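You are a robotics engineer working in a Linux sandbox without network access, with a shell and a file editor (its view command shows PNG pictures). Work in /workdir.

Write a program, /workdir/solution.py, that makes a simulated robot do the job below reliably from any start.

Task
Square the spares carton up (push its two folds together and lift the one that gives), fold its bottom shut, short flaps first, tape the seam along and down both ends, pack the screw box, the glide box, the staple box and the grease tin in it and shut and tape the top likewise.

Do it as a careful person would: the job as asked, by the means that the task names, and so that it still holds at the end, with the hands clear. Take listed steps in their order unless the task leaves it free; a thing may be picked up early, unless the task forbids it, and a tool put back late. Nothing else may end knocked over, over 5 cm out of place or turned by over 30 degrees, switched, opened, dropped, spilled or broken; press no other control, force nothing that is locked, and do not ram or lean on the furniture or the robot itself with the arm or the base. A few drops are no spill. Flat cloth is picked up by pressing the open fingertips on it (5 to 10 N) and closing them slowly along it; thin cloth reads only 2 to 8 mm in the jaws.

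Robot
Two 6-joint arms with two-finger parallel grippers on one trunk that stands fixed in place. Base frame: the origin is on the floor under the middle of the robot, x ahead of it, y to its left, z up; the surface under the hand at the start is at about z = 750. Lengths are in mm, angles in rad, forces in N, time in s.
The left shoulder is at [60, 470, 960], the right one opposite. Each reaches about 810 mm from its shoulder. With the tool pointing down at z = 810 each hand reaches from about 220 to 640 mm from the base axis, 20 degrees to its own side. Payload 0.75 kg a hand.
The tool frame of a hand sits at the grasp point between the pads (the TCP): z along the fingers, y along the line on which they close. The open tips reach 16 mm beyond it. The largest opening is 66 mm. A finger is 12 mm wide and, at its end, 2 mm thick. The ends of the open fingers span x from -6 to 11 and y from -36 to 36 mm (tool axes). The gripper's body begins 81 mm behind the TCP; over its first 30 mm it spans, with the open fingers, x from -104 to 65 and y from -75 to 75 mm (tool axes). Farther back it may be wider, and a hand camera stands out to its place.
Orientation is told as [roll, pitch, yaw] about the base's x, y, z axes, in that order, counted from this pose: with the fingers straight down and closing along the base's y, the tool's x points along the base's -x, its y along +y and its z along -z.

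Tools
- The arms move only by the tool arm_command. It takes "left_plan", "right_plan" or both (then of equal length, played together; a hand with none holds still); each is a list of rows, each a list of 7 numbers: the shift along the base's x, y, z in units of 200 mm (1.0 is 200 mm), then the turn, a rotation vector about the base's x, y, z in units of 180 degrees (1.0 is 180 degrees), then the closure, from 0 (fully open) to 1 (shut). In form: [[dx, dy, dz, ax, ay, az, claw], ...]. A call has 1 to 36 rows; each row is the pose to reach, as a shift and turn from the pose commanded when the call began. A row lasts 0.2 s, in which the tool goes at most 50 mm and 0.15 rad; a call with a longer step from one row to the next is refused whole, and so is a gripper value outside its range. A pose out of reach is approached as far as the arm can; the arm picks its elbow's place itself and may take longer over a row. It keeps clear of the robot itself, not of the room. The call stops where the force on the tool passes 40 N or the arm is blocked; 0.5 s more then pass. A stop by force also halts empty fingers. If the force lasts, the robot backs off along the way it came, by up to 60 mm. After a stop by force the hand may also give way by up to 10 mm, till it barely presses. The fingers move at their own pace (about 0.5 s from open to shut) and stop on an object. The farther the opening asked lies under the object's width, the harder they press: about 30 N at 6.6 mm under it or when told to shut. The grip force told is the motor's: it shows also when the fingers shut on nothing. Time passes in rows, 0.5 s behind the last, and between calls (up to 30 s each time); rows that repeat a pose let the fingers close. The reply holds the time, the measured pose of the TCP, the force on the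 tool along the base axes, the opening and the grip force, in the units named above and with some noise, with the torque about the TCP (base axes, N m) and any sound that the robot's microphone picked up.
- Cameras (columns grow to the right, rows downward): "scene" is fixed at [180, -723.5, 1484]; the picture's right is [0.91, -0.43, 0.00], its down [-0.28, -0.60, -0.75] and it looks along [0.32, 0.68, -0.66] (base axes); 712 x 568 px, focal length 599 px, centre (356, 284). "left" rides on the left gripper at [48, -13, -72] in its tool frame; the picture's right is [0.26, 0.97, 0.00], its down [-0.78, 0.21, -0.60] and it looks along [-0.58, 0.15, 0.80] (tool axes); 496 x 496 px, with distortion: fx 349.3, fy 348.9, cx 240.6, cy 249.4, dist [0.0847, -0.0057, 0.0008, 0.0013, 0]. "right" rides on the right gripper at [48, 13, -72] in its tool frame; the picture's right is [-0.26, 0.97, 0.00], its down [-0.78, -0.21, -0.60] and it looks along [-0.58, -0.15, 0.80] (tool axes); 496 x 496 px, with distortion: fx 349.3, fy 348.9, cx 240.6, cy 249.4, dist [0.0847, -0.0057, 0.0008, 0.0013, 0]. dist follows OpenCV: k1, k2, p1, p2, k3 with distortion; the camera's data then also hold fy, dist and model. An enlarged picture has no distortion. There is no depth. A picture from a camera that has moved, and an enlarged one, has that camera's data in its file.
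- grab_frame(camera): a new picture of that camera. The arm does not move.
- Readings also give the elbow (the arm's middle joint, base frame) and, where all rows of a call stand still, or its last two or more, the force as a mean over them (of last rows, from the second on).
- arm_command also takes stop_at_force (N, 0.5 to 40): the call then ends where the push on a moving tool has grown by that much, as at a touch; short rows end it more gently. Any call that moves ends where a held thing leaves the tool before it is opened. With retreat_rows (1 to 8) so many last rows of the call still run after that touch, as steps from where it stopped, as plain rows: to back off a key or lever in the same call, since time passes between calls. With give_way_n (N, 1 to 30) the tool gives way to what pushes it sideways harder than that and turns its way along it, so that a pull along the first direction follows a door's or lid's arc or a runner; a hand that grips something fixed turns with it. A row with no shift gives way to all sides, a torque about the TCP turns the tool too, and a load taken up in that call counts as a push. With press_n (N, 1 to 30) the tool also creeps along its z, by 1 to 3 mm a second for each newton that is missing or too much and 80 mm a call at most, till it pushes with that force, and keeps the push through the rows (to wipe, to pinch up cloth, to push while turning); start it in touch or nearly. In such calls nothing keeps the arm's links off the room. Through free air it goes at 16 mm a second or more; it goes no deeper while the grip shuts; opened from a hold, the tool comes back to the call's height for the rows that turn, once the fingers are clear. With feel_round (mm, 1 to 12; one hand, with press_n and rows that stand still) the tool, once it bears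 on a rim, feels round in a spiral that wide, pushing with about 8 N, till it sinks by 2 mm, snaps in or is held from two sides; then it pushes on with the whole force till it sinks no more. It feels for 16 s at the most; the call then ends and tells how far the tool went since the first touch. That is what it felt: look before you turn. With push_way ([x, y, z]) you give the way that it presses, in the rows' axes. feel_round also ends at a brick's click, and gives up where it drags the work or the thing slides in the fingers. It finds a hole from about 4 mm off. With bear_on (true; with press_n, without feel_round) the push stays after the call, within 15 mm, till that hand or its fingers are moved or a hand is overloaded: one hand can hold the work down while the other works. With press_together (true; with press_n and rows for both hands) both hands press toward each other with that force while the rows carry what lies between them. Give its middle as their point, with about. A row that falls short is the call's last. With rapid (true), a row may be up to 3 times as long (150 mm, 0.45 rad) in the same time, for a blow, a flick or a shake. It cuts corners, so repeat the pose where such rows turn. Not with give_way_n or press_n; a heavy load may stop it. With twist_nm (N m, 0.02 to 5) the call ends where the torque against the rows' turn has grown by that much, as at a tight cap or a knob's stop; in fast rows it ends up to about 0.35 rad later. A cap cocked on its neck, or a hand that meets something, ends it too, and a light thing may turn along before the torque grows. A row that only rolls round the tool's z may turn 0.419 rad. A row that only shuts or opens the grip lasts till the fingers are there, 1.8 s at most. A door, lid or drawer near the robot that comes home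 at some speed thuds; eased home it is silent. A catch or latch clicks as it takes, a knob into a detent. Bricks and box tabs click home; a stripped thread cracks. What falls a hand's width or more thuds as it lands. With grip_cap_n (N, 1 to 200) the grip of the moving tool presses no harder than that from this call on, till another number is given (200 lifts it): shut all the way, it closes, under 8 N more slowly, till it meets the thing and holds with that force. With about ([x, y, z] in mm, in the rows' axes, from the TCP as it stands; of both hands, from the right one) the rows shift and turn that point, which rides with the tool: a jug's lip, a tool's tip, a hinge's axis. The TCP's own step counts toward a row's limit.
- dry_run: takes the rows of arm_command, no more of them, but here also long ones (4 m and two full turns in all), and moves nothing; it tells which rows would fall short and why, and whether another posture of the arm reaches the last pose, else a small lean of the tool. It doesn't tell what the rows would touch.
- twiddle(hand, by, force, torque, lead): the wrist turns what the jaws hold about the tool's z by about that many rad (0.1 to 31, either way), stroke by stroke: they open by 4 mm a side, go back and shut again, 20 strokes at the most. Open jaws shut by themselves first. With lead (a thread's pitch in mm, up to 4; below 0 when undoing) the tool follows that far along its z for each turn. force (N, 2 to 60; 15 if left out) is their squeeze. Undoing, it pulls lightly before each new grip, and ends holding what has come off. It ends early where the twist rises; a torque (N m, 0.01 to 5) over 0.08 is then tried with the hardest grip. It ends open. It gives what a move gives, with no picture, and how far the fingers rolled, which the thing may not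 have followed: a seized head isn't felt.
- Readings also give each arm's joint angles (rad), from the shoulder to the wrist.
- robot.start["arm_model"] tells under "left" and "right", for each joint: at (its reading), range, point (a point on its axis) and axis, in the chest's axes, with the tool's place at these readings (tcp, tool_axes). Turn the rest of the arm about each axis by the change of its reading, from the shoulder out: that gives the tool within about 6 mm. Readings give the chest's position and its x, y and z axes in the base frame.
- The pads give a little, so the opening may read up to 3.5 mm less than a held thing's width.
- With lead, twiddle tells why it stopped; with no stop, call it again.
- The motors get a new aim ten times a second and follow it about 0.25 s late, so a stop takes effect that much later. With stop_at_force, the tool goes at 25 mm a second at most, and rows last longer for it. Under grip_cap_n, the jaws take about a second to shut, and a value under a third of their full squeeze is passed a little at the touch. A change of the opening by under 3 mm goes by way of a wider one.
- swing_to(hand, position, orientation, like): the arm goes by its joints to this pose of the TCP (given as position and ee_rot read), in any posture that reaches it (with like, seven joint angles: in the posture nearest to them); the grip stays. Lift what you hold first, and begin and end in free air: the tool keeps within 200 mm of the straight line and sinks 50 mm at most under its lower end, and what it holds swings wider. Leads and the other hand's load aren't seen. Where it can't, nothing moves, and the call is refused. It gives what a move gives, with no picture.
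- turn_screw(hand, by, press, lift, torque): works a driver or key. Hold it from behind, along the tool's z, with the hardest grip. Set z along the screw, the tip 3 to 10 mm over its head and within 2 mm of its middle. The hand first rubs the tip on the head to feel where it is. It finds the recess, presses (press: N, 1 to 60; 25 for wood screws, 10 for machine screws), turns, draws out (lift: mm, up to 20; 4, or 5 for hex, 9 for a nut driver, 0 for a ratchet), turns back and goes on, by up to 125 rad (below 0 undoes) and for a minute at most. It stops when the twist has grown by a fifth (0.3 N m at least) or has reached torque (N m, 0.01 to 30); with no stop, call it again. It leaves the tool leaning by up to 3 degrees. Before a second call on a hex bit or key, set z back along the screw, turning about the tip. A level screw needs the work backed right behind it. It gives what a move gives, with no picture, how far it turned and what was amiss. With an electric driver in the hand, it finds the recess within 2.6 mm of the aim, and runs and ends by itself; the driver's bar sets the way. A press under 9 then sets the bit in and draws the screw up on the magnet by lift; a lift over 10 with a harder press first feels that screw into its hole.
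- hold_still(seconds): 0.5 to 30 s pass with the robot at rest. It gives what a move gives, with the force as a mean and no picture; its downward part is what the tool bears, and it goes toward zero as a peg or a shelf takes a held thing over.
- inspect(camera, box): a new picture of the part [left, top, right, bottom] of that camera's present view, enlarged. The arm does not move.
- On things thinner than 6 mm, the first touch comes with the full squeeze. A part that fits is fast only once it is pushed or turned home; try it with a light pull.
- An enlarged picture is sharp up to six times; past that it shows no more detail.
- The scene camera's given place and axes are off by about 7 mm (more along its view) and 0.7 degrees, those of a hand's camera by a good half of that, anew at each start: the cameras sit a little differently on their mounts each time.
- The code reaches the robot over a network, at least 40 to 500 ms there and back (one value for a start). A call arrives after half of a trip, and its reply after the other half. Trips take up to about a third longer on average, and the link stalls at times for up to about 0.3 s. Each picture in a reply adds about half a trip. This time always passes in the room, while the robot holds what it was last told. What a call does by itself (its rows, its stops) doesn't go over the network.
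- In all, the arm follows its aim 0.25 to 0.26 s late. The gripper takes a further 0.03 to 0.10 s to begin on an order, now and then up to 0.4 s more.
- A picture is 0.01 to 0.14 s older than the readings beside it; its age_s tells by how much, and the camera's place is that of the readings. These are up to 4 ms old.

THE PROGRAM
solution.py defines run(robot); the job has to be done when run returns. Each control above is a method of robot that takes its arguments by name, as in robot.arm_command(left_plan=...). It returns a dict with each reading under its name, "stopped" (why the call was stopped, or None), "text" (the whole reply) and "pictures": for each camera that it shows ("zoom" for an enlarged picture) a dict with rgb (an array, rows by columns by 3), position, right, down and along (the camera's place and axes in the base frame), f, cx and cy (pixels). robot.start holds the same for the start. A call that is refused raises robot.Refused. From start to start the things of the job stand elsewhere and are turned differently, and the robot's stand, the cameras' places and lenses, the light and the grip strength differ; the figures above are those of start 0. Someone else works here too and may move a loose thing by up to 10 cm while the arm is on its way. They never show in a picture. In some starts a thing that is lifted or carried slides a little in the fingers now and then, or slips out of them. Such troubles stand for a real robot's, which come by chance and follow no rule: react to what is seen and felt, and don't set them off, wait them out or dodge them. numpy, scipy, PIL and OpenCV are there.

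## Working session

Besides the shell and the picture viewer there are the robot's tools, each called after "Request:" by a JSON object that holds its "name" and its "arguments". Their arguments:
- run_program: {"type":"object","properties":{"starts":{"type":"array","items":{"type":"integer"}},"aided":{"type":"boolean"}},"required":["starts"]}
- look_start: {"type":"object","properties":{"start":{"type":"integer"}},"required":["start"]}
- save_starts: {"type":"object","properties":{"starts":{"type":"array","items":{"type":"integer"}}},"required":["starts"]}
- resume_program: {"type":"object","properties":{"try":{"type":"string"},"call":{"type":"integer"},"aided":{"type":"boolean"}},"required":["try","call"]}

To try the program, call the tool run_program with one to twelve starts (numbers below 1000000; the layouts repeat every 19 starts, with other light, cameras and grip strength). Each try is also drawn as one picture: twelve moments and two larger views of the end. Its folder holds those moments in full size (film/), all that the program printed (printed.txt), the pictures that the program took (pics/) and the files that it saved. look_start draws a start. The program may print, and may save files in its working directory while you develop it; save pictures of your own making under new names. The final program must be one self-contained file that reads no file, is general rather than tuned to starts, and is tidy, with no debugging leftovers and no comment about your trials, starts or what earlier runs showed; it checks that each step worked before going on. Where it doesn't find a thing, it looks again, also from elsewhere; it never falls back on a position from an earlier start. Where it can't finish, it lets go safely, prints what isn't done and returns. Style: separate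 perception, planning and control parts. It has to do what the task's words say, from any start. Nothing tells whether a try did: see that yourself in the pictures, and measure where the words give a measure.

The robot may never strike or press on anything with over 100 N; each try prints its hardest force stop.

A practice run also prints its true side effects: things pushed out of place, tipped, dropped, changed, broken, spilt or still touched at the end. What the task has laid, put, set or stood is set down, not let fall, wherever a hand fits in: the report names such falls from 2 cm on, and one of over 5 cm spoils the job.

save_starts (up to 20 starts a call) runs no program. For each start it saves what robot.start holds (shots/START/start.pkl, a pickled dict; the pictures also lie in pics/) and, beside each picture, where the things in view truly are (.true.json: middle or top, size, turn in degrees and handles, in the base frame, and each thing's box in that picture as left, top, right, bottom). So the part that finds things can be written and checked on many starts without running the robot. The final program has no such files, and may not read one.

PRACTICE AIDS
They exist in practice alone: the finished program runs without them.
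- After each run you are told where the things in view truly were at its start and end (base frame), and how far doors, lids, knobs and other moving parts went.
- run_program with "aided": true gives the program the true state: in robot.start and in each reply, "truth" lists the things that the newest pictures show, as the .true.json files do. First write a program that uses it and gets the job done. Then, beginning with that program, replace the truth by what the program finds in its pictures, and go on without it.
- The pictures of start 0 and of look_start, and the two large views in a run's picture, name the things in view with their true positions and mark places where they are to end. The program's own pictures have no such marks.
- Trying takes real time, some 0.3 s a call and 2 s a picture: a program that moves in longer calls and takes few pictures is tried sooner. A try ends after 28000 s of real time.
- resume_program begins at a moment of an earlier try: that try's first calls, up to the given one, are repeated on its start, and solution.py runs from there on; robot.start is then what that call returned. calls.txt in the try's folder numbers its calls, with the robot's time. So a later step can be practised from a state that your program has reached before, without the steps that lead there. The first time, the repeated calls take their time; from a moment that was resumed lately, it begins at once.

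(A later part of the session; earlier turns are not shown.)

View /workdir/view/a.png

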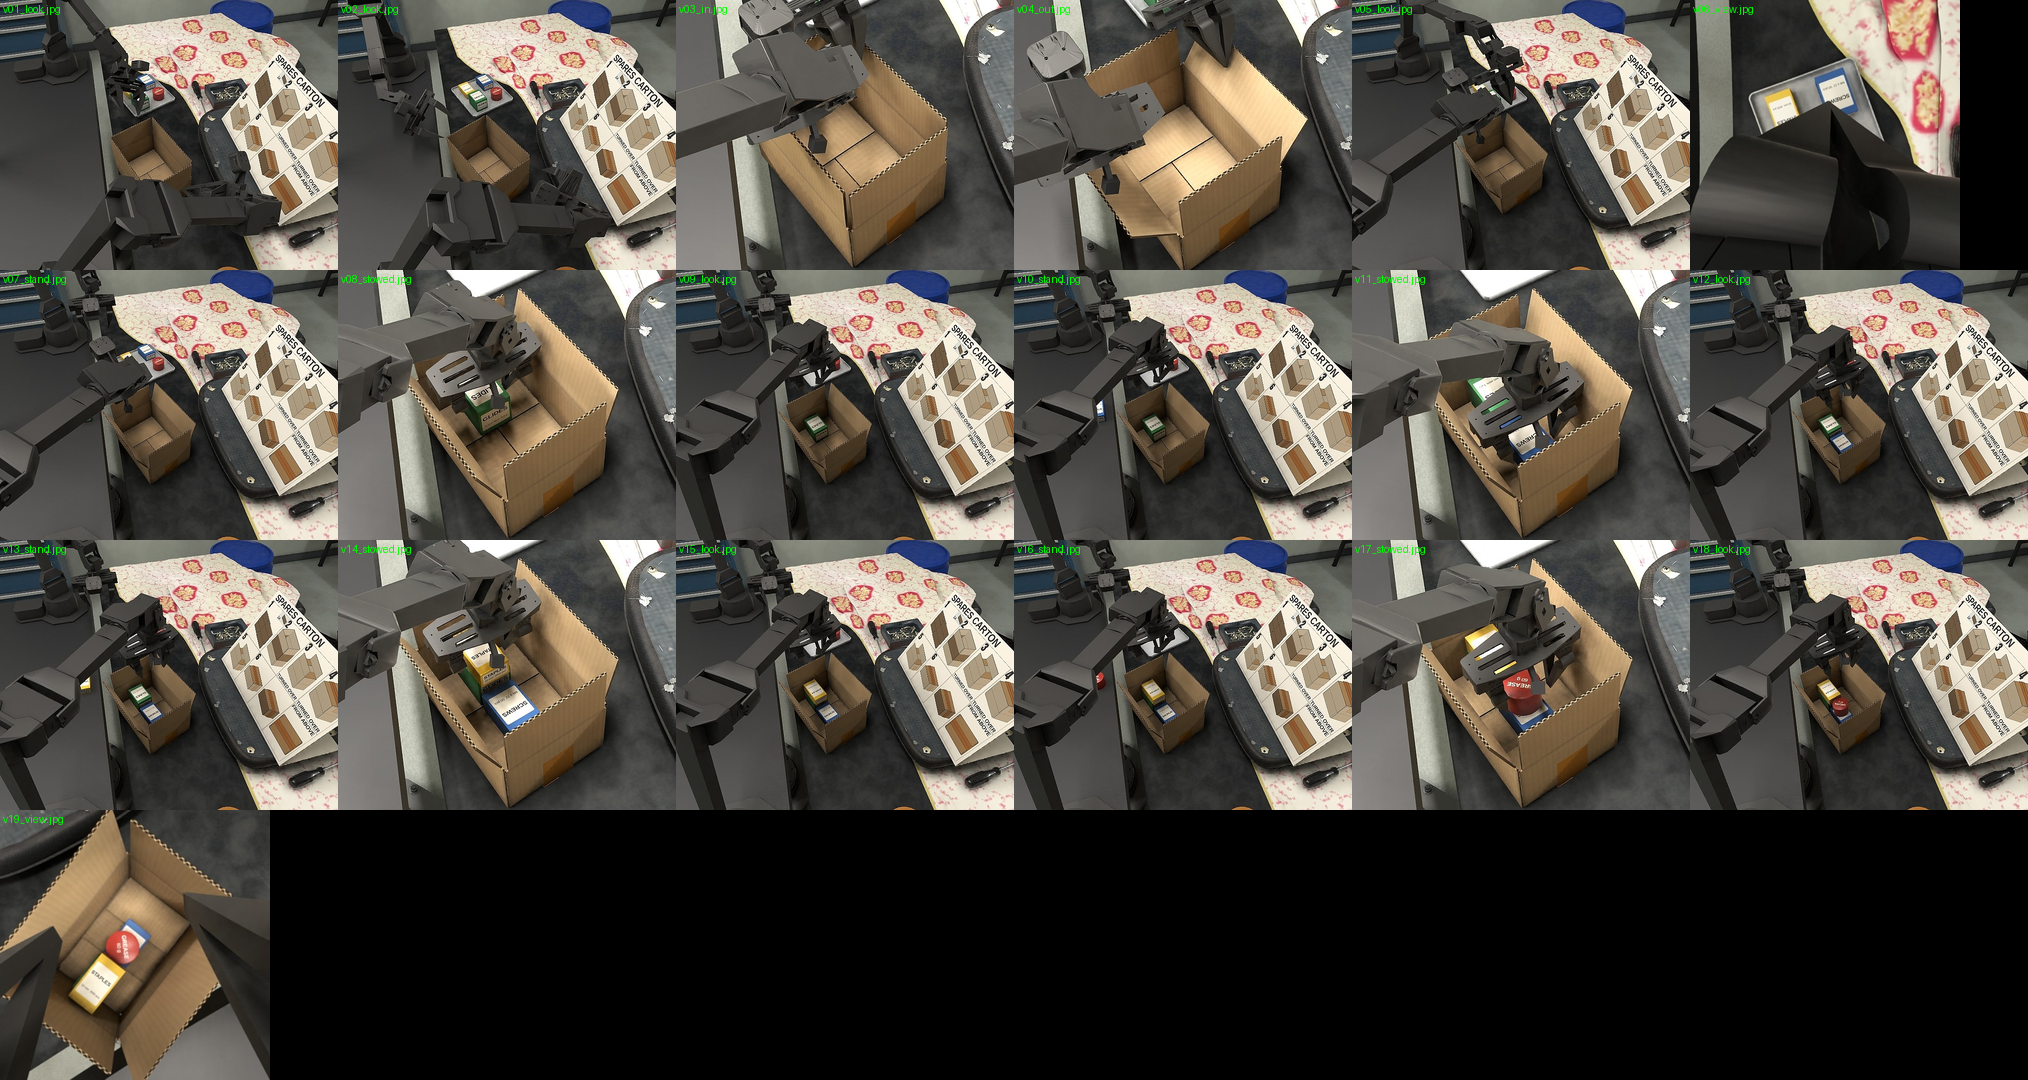

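```bash
cd /workdir && ls && wc -l src/* dev/*
```

```text
__pycache__
an
b.sh
dev
l.sh
lib.py
off.py
ortho.py
pics
runs
sheet.py
shots
solution.py
src
start0
v.sh
view
   171 src/a_geometry.py
   127 src/b_camera.py
    13 src/c_things.py
   153 src/e_arms.py
   273 src/f_plan.py
   232 src/g_job.py
    10 dev/box.py
    22 dev/c1.py
    15 dev/c2.py
   175 dev/core.py
    60 dev/dbg.py
    29 dev/e1.py
    20 dev/e10.py
    28 dev/e11.py
    23 dev/e12.py
    18 dev/e13.py
    29 dev/e14.py
    20 dev/e15.py
    20 dev/e2.py
    24 dev/e3.py
    42 dev/e4.py
    16 dev/e5.py
    22 dev/e6.py
    29 dev/e7.py
    64 dev/e8.py
    31 dev/e9.py
    18 dev/gunlib.py
    23 dev/j1.py
    17 dev/k1.py
    12 dev/k2.py
    18 dev/k3.py
    22 dev/k4.py
    28 dev/k5.py
    24 dev/k6.py
    29 dev/k7.py
    53 dev/kin.py
    33 dev/s1.py
    25 dev/s2.py
     7 dev/sq.py
    70 dev/t.py
    38 dev/tape.py
    11 dev/x1.py
    24 dev/x2.py
    12 dev/x_tape.py
  2130 total
```

```bash
cd /workdir && cat src/a_geometry.py src/b_camera.py src/c_things.py
```

```text
import math

import cv2
import numpy as np
from scipy.optimize import least_squares
from scipy.spatial.transform import Rotation

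# ======================================================================================
# Geometry. Lengths are in mm; angles are in degrees, but for joints and rotation vectors.
# ======================================================================================

X, Y, Z = np.eye(3)
TABLE = 750.0
TOOL_DOWN = np.diag([-1.0, 1.0, -1.0])
SIDES = ('left', 'right')
END = {'left': -1, 'right': 1}


class Trouble(Exception):
    """A step has not worked."""


def vec(*values):
    return np.array(values, float)


def unit(v):
    return np.asarray(v, float) / np.linalg.norm(v, axis=-1, keepdims=True)


def sin(degrees):
    return math.sin(math.radians(degrees))


def cos(degrees):
    return math.cos(math.radians(degrees))


def bearing(v):
    return math.degrees(math.atan2(v[1], v[0]))


def wrap(degrees, period=360):
    return (degrees + period / 2) % period - period / 2


def spin(vector):
    return cv2.Rodrigues(np.asarray(vector, float))[0]


def turn(axis, degrees):
    return spin(unit(axis) * math.radians(degrees))


def rotvec(R):
    return Rotation.from_matrix(R).as_rotvec()


def aim(z, y):
    """Tool axes with the fingers along z that close as nearly along y as they can."""
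    z = unit(z)
    x = unit(np.cross(y, z))
    return np.column_stack([x, np.cross(z, x), z])


class Pose:
    def __init__(self, p=(0, 0, 0), R=np.eye(3)):
        self.p, self.R = np.array(p, float), np.array(R, float)

    def __matmul__(self, other):
        if isinstance(other, Pose):
            return Pose(self.p + self.R @ other.p, self.R @ other.R)
        return np.asarray(other, float) @ self.R.T + self.p

    def __add__(self, shift):
        return Pose(self.p + shift, self.R)

    def __sub__(self, shift):
        return Pose(self.p - shift, self.R)

    @property
    def yaw(self):
        return bearing(self.R[:, 0])

    def inv(self):
        return Pose(-self.R.T @ self.p, self.R.T)

    def turned(self, axis, degrees, about):
        Q = turn(axis, degrees)
        return Pose(about + Q @ (self.p - about), Q @ self.R)

    def toward(self, other, share):
        return Pose(self.p + share * (other.p - self.p), spin(share * rotvec(other.R @ self.R.T)) @ self.R)

    def gap(self, other):
        return np.linalg.norm(other.p - self.p), np.linalg.norm(rotvec(other.R @ self.R.T))


def level(x, y, z, yaw):
    return Pose((x, y, z), turn(Z, yaw))


def tool_with(spot, at, R):
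    """The tool pose with axes R that has this spot of the tool at this place."""
    return Pose(at - R @ np.asarray(spot, float), R)


# ======================================================================================
# Arm model
# ======================================================================================

SHOULDER = {'left': vec(60, 470, 960), 'right': vec(60, -470, 960)}
UPPER_ARM, FOREARM, HAND = math.hypot(59.5, 300), 300.0, 199.7
STIFFNESS = vec(72, 480, 420, 36, 75, 12)
JOINT_RANGE = np.array([[-3.05, 3.05], [-1.815, 1.22], [0.035, 3.1], [-3.05, 3.05], [-1.83, 2.2], [-3.05, 3.05]])


def forward(side, q):
    m = END[side]
    upper = spin(m * q[0] * Z) @ spin(q[1] * Y)
    fore = upper @ spin((q[2] - math.pi / 2) * Y)
    L = fore @ spin(m * q[3] * X) @ spin(q[4] * Y) @ spin(m * q[5] * X)
    wrist = SHOULDER[side] + upper @ vec(59.5, 0, 300) + FOREARM * fore[:, 0]
    return Pose(wrist + HAND * L[:, 0], np.column_stack([-L[:, 2], L[:, 1], L[:, 0]]))


def stretch(side, pose):
    return np.linalg.norm(pose.p - HAND * pose.R[:, 2] - SHOULDER[side])


def within_reach(side, pose, most=603.0):
    arm = pose.p - HAND * pose.R[:, 2] - SHOULDER[side]
    return pose - arm * max(0, 1 - most / np.linalg.norm(arm))


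def posture(side, pose, flipped=False):
    """The joint angles, elbow up, that come nearest to this pose; a flipped wrist is bent the other way."""
    w = within_reach(side, pose).p - HAND * pose.R[:, 2] - SHOULDER[side]
    d = np.linalg.norm(w)
    waist, rise = math.atan2(w[1], w[0]), math.asin(w[2] / d)
    upper = rise + math.acos((UPPER_ARM ** 2 + d * d - FOREARM ** 2) / (2 * UPPER_ARM * d))
    fore = math.acos((FOREARM ** 2 + d * d - UPPER_ARM ** 2) / (2 * FOREARM * d)) - rise
    lean = math.atan2(300, 59.5) - upper
    W = (spin(waist * Z) @ spin(fore * Y)).T @ np.column_stack([pose.R[:, 2], pose.R[:, 1], -pose.R[:, 0]])
    s, m = -1 if flipped else 1, END[side]
    roll, pitch = math.atan2(s * W[1, 0], -s * W[2, 0]), s * math.acos(np.clip(W[0, 0], -1, 1))
    return vec(m * waist, lean, fore - lean + math.pi / 2, m * roll, pitch, m * math.atan2(s * W[0, 1], s * W[0, 2]))


def leeway(side, pose, flipped=False):
    """How far, in rad, this pose is from a joint's stop, a straight wrist and a straight elbow."""
    q = posture(side, pose, flipped)
    stops = np.min(np.minimum(q - JOINT_RANGE[:, 0], JOINT_RANGE[:, 1] - q))
    return min(stops, abs(q[4]) - 0.1, (603 - stretch(side, pose)) / 100)


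def pushing(side, pose, force, spot=(0, 0, 0)):
    """The command under which the soft arm, held at this pose, pushes with this force at this spot of the tool."""
    q = posture(side, pose)
    at = forward(side, q) @ spot
    torque = vec(*((forward(side, q + 1e-4 * e) @ spot - at) @ force / 0.1 for e in np.eye(6)))
    q = q + torque / STIFFNESS
    return forward(side, np.r_[q[0], min(q[1], JOINT_RANGE[1, 1]), max(q[2], 0.3), q[3:]])


def by_joints(side, start, end, flipped=False, n=12):
    """Way points on a straight line whose turns are those of an even run of the joints."""
    a, b = posture(side, start, flipped), posture(side, end, flipped)
    return [Pose(start.p + s * (end.p - start.p), forward(side, a + s * (b - a)).R) for s in np.linspace(0, 1, n + 1)[1:]]


# ======================================================================================
# Perception: cameras and their calibration
# ======================================================================================

def read_pose(reply, side):
    R = Rotation.from_euler('xyz', reply[side + '_ee_rot']).as_matrix() @ TOOL_DOWN
    return Pose(reply[side + '_position'], R)


def joint_angles(reply, side):
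    return np.delete(np.array(reply[side + '_joint angles'], float), 2)


class Picture:
    """A picture with its camera; eye is the camera's pose (x right, y down, z along the view)."""

    def __init__(self, data, camera, flipped=False):
        self.rgb, self.camera, self.flipped = np.ascontiguousarray(data['rgb'][:, :, :3]), camera, flipped
        self.focal, self.centre = vec(data['f'], data.get('fy', data['f'])), vec(data['cx'], data['cy'])
        self.dist = np.array(data['dist'] if data.get('dist') is not None else np.zeros(5), float)
        axes = np.column_stack([data['right'], data['down'], data['along']])
        self.told = self.eye = Pose(data['position'], Rotation.from_matrix(axes).as_matrix())

    def project(self, points):
        """Pixel places of points in the base frame; NaN for those behind the camera."""
        q = (np.asarray(points, float) - self.eye.p) @ self.eye.R
        depth = np.where(q[..., 2] > 5, q[..., 2], np.nan)
        x, y = q[..., 0] / depth, q[..., 1] / depth
        k1, k2, p1, p2, _ = self.dist
        r = x * x + y * y
        gain = 1 + k1 * np.minimum(r, 2) + k2 * np.minimum(r, 2) ** 2
        bent = np.stack([x * gain + 2 * p1 * x * y + p2 * (r + 2 * x * x), y * gain + p1 * (r + 2 * y * y) + 2 * p2 * x * y], -1)
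        return bent * self.focal + self.centre - 0.5

    def sight(self, pixels):
        """Directions through these pixels, in the camera's axes."""
        flat = (np.asarray(pixels, float).reshape(-1, 1, 2) + 0.5 - self.centre) / self.focal
        flat = cv2.undistortPoints(flat, np.eye(3), self.dist)[:, 0]
        return unit(np.c_[flat, np.ones(len(flat))])

    def on_plane(self, pixels, z):
        rays = self.sight(pixels) @ self.eye.R.T
        return self.eye.p + rays * ((z - self.eye.p[2]) / rays[:, 2:])


class Calibration:
    """The zero errors of the joints and the mounting errors of the cameras."""

    ARM_SPREAD = np.r_[np.radians([1.2, 0.35, 0.35, 3, 2, 4]), 3, 3, 8, np.radians([0.4] * 3)]
    SPREAD = np.r_[ARM_SPREAD, ARM_SPREAD, 6, 6, 14, np.radians([0.7] * 3)]

    def __init__(self, start):
        self.errors = np.zeros(30)
        self.mount = {s: read_pose(start, s).inv() @ Picture(start['pictures'][s], s).told for s in SIDES}

    def zero(self, side):
        return self.errors[12 * SIDES.index(side):][:6]

    def eye(self, picture):
        if picture.camera not in SIDES:
            return picture.told @ Pose(self.errors[24:27], spin(self.errors[27:]))
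        side = picture.camera
        joints = posture(side, picture.told @ self.mount[side].inv(), picture.flipped)
        seat = self.errors[12 * SIDES.index(side) + 6:]
        return forward(side, joints + self.zero(side)) @ self.mount[side] @ Pose(seat[:3], spin(seat[3:6]))

    @staticmethod
    def _features(picture):
        grey = cv2.cvtColor(picture.rgb, cv2.COLOR_RGB2GRAY)
        grey = (255 * (grey / 255.0) ** 0.7).astype(np.uint8)
        spots, looks = cv2.SIFT_create(2500, contrastThreshold=0.015).detectAndCompute(grey, None)
        if looks is None or len(spots) < 2:
            return np.zeros((2, 3)) + Z, np.zeros((2, 128), np.float32)
        return picture.sight(np.array([s.pt for s in spots]) - 0.25), np.sqrt(looks / looks.sum(1, keepdims=True))

    @staticmethod
    def _skew(base, u, v):
        """The angle by which two rays from the ends of a base line miss each other."""
        spread = np.sum(np.cross(base, u) ** 2 + np.cross(base, v) ** 2, -1)
        return np.sum(base * np.cross(u, v), -1) / np.sqrt(spread + 1e-9)

    def _match(self, first, second, features_1, features_2):
        likeness = features_1[1] @ features_2[1].T
        best, back = likeness.argmax(1), likeness.argmax(0)
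        distance = np.sqrt(np.maximum(2 + 2 * np.partition(-likeness, 1, axis=1)[:, :2], 0))
        sure = np.flatnonzero((back[best] == np.arange(len(best))) & (distance[:, 0] < 0.78 * distance[:, 1]))
        u, v = features_1[0][sure], features_2[0][best[sure]]
        skew = self._skew(second.told.p - first.told.p, u @ first.told.R.T, v @ second.told.R.T)
        near = (np.abs(skew) < 0.1) & (np.linalg.norm(u - v, axis=1) > 0.01)
        u, v = u[near], v[near]
        if len(u) >= 12:
            _, fits = cv2.findEssentialMat(u[:, :2] / u[:, 2:], v[:, :2] / v[:, 2:], np.eye(3), cv2.RANSAC, 0.99, 0.004, 300)
            if fits is not None and fits.sum() >= 10:
                keep = np.flatnonzero(fits)
                keep = keep[::len(keep) // 60 + 1]
                return u[keep], v[keep]
        return u[:0], v[:0]

    def fit(self, pictures):
        """Fits the errors to what the pictures have in common. Returns how unsure the hands' places remain (mm)."""
        features = [self._features(p) for p in pictures]
        pairs = [(i, j, *self._match(pictures[i], pictures[j], features[i], features[j]))
                 for i in range(len(pictures)) for j in range(i) if pictures[i].told.gap(pictures[j].told)[0] > 25]
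        first, second = (np.concatenate([np.full(len(p[2]), p[k]) for p in pairs]) for k in (0, 1))
        u, v = (np.concatenate([p[k] for p in pairs]) for k in (2, 3))

        def misses(x):
            self.errors = x * self.SPREAD
            eyes = [self.eye(p) for p in pictures]
            place, axes = np.array([e.p for e in eyes]), np.array([e.R for e in eyes])
            return 350 * self._skew(place[second] - place[first], np.einsum('nij,nj->ni', axes[first], u),
                                    np.einsum('nij,nj->ni', axes[second], v))

        x = np.zeros(30)
        for scale in np.r_[np.geomspace(12, 0.5, 12), [0.5] * 4]:
            miss = misses(x)
            slope = np.column_stack([(misses(x + 1e-4 * e) - miss) / 1e-4 for e in np.eye(30)])
            weighted = slope.T / (4 * scale ** 2 + 4 * miss ** 2)
            sureness = weighted @ slope + np.eye(30)
            x -= np.linalg.solve(sureness, weighted @ miss + x)
        self.errors = x * self.SPREAD
        for picture in pictures:
            picture.eye = self.eye(picture)
        doubt = (np.sqrt(np.diag(np.linalg.inv(sureness))) * self.SPREAD)[:24].reshape(2, 12)
        return np.linalg.norm(doubt[:, :5] * [500, 500, 350, 200, 200], axis=1).max()


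# ======================================================================================
# Perception: the things of the job
# ======================================================================================

LENGTH, WIDTH, CARD = 220.0, 150.0, 3.5
MIDDLE = {'lying': 828.5, 'on flaps': 874.0, 'upright': 799.0}


class Thing:
    def __init__(self, name, pose, size):
        self.name, self.pose, self.size = name, pose, np.array(size, float)
```

```bash
cd /workdir && cat src/e_arms.py
```

```text
# ======================================================================================
# Control: arms and cameras
# ======================================================================================

class Arms:
    """Moves the hands in true coordinates: undoes the zero errors and the joints' lag, and makes the rows."""

    LAG = 6.3e-5  # rad by which a rising joint trails its command, for each mm of lever on it

    def __init__(self, robot):
        self.robot, self.last = robot, robot.start
        self.calibration = Calibration(robot.start)
        self.sent, self.aim, self.rising, self.lead, self.flipped = {}, {}, {}, {}, {}
        self.claw = {s: 0.0 for s in SIDES}
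        self.heard = ''
        for side in SIDES:
            self._rest(side)

    def _rest(self, side):
        self.sent[side] = read_pose(self.last, side)
        self.aim[side] = joint_angles(self.last, side)
        self.rising[side], self.lead[side], self.flipped[side] = np.zeros(2), np.zeros(6), self.aim[side][4] < 0

    def pose(self, side):
        return forward(side, joint_angles(self.last, side) + self.calibration.zero(side))

    def command(self, side):
        return forward(side, self.aim[side] + self.calibration.zero(side))

    def opening(self, side):
        return self.last[side + '_opening']

    def force(self, side):
        return np.array(self.last.get(side + '_mean force', self.last[side + '_ft_force']))

    def look(self, camera, box=None):
        if box is None:
            data = self.robot.grab_frame(camera=camera)['pictures'][camera]
        else:
            data = self.robot.inspect(camera=camera, box=[int(b) for b in box])['pictures']['zoom']
        picture = Picture(data, camera, self.flipped.get(camera, False))
        picture.eye = self.calibration.eye(picture)
        return picture

    def swing(self, side, pose, flipped=False):
        """Goes by the joints, and so gives the command a known value."""
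        joints = posture(side, pose, flipped) - self.calibration.zero(side)
        goal = forward(side, joints)
        angles = Rotation.from_matrix(goal.R @ TOOL_DOWN).as_euler('xyz')
        self.last = self.robot.swing_to(hand=side, position=goal.p.tolist(), orientation=angles.tolist(),
                                        like=np.insert(joints, 2, 0).tolist())
        self._rest(side)
        if not self.last['stopped']:
            self.sent[side], self.aim[side] = goal, joints

    def _lead_rising_joints(self, side, pose):
        """The command that takes the hand on to this pose."""
        q = posture(side, pose, self.flipped[side]) - self.calibration.zero(side)
        self.rising[side] = np.clip(self.rising[side] - (q - self.aim[side])[1:3] / 0.004, 0, 1)
        self.aim[side] = q
        lever = (pose.p - 110 * pose.R[:, 2] - SHOULDER[side])[:2] @ vec(math.cos(q[0]), END[side] * math.sin(q[0]))
        levers = vec(lever, lever - 59.5 * math.cos(q[1]) - 300 * math.sin(q[1]))
        return forward(side, q - np.r_[0, self.LAG * levers * self.rising[side], 0, 0, 0])

    @staticmethod
    def _divide(ways, step, twist):
        """Cuts ways of equal length, each with its start, into even steps."""
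        steps = {s: [] for s in ways}
        for i in range(len(next(iter(ways.values()))) - 1):
            gaps = [way[i].gap(way[i + 1]) for way in ways.values()]
            n = max(1, math.ceil(max(max(d / step, a / twist) for d, a in gaps)))
            for side, way in ways.items():
                steps[side] += [way[i].toward(way[i + 1], (k + 1) / n) for k in range(n)]
        return steps

    def move(self, left=None, right=None, step=36.0, twist=0.125, claw=None, hold=0, **options):
        """Both hands pass their way points together. Returns False where the call was stopped."""
        ways = {s: [w] if isinstance(w, Pose) else list(w) for s, w in zip(SIDES, (left, right)) if w is not None}
        self.lead.update({s: np.zeros(6) for s in ways})
        self.claw.update(claw or {})
        for side in claw or {}:
            ways.setdefault(side, [self.command(side)])
        count = max(len(way) for way in ways.values())
        rows = self._divide({s: [self.command(s)] + way + way[-1:] * (count - len(way)) for s, way in ways.items()}, step, twist)
        rows = self._divide({s: [self.sent[s]] + [self._lead_rising_joints(s, pose) for pose in r] for s, r in rows.items()}, 49, 0.148)
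        rows = {s: r + r[-1:] * hold for s, r in rows.items()}
        while next(iter(rows.values())):
            n = min(next((k for k, pose in enumerate(r[:36]) if self.sent[s].gap(pose)[1] > 2.9), 36) for s, r in rows.items())
            self.last = self.robot.arm_command(**{s + '_plan': [self._row(s, pose) for pose in r[:n]] for s, r in rows.items()}, **options)
            self.heard += ' '.join(line for line in self.last['text'].split('\n') if line.startswith('heard'))
            if self.last['stopped'] or any('out of reach' in key for key in self.last):
                for side in rows:
                    self._rest(side)
                return False
            self.sent.update({s: r[:n][-1] for s, r in rows.items()})
            rows = {s: r[n:] for s, r in rows.items()}
        return True

    def _row(self, side, pose):
        base = self.sent[side]
        return [*((pose.p - base.p) / 200).tolist(), *(rotvec(pose.R @ base.R.T) / math.pi).tolist(), float(self.claw[side])]

    def go(self, side, way, **options):
        return self.move(**{side: way}, **options)

    def grip(self, side, closure, **options):
        return self.move(claw={side: closure}, **options)

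    def reach(self, left=None, right=None, **options):
        """Goes through free air with an even run of the wrists."""
        goals = {s: goal for s, goal in zip(SIDES, (left, right)) if goal}
        return self.move(**{s: by_joints(s, self.command(s), goal, self.flipped[s]) for s, goal in goals.items()}, **options)

    def track(self, left=None, right=None, gain=0.9, most=45.0, again=0, tol=2.0, free=None, **options):
        """Passes the way points under load: each one is led by what the readings have lagged so far."""
        ways = {s: [w] if isinstance(w, Pose) else list(w) for s, w in zip(SIDES, (left, right)) if w is not None}
        count = len(next(iter(ways.values())))
        lead = {s: self.lead[s] for s in ways}
        for i in range(count + again):
            aims = {s: w[min(i, count - 1)] for s, w in ways.items()}
            if not self.move(**{s: Pose(q.p + lead[s][:3], spin(lead[s][3:]) @ q.R) for s, q in aims.items()}, **options):
                return False
            worst = 0
            for s, q in aims.items():
                now = self.pose(s)
                miss = q.p - now.p
                if free is not None:
                    miss -= free * (miss @ free)
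                new = lead[s] + gain * np.r_[miss, 0.7 * rotvec(q.R @ now.R.T)]
                new[:3] *= min(1, most / np.linalg.norm(new[:3]))
                new[3:] *= min(1, 0.15 / np.linalg.norm(new[3:]))
                self.lead[s], lead[s], worst = new, new, max(worst, np.linalg.norm(miss))
            if i >= count - 1 and worst < tol:
                break
        return True


SURVEY = [(0.8, -0.05, 2.1, -1.35, 0.55, -0.55), (1.0, -0.5, 2.35, -1.35, 0.55, -1.65), (0.75, 0.15, 1.2, -0.5, 1.45, -2.05),
          (0.65, 0.4, 0.85, -0.05, 1.9, 0.35), (0.25, -0.2, 2.1, 1.1, 1.1, 0.25), (0.2, 0.45, 1.15, 1.2, 1.65, 1.15),
          (-0.65, -0.25, 2.2, 1.15, 1.2, 2.25), (-0.45, 0.2, 1.45, 1.1, 1.75, 0.7)]


def survey(arms):
    pictures = []
    for side in SIDES:
        arms.swing(side, forward(side, SURVEY[0]))
    for joints in SURVEY:
        arms.reach(*(forward(side, joints) for side in SIDES), hold=1)
        pictures += [arms.look(side) for side in SIDES]
    pictures.append(arms.look('scene'))
    return pictures, arms.calibration.fit(pictures)
```

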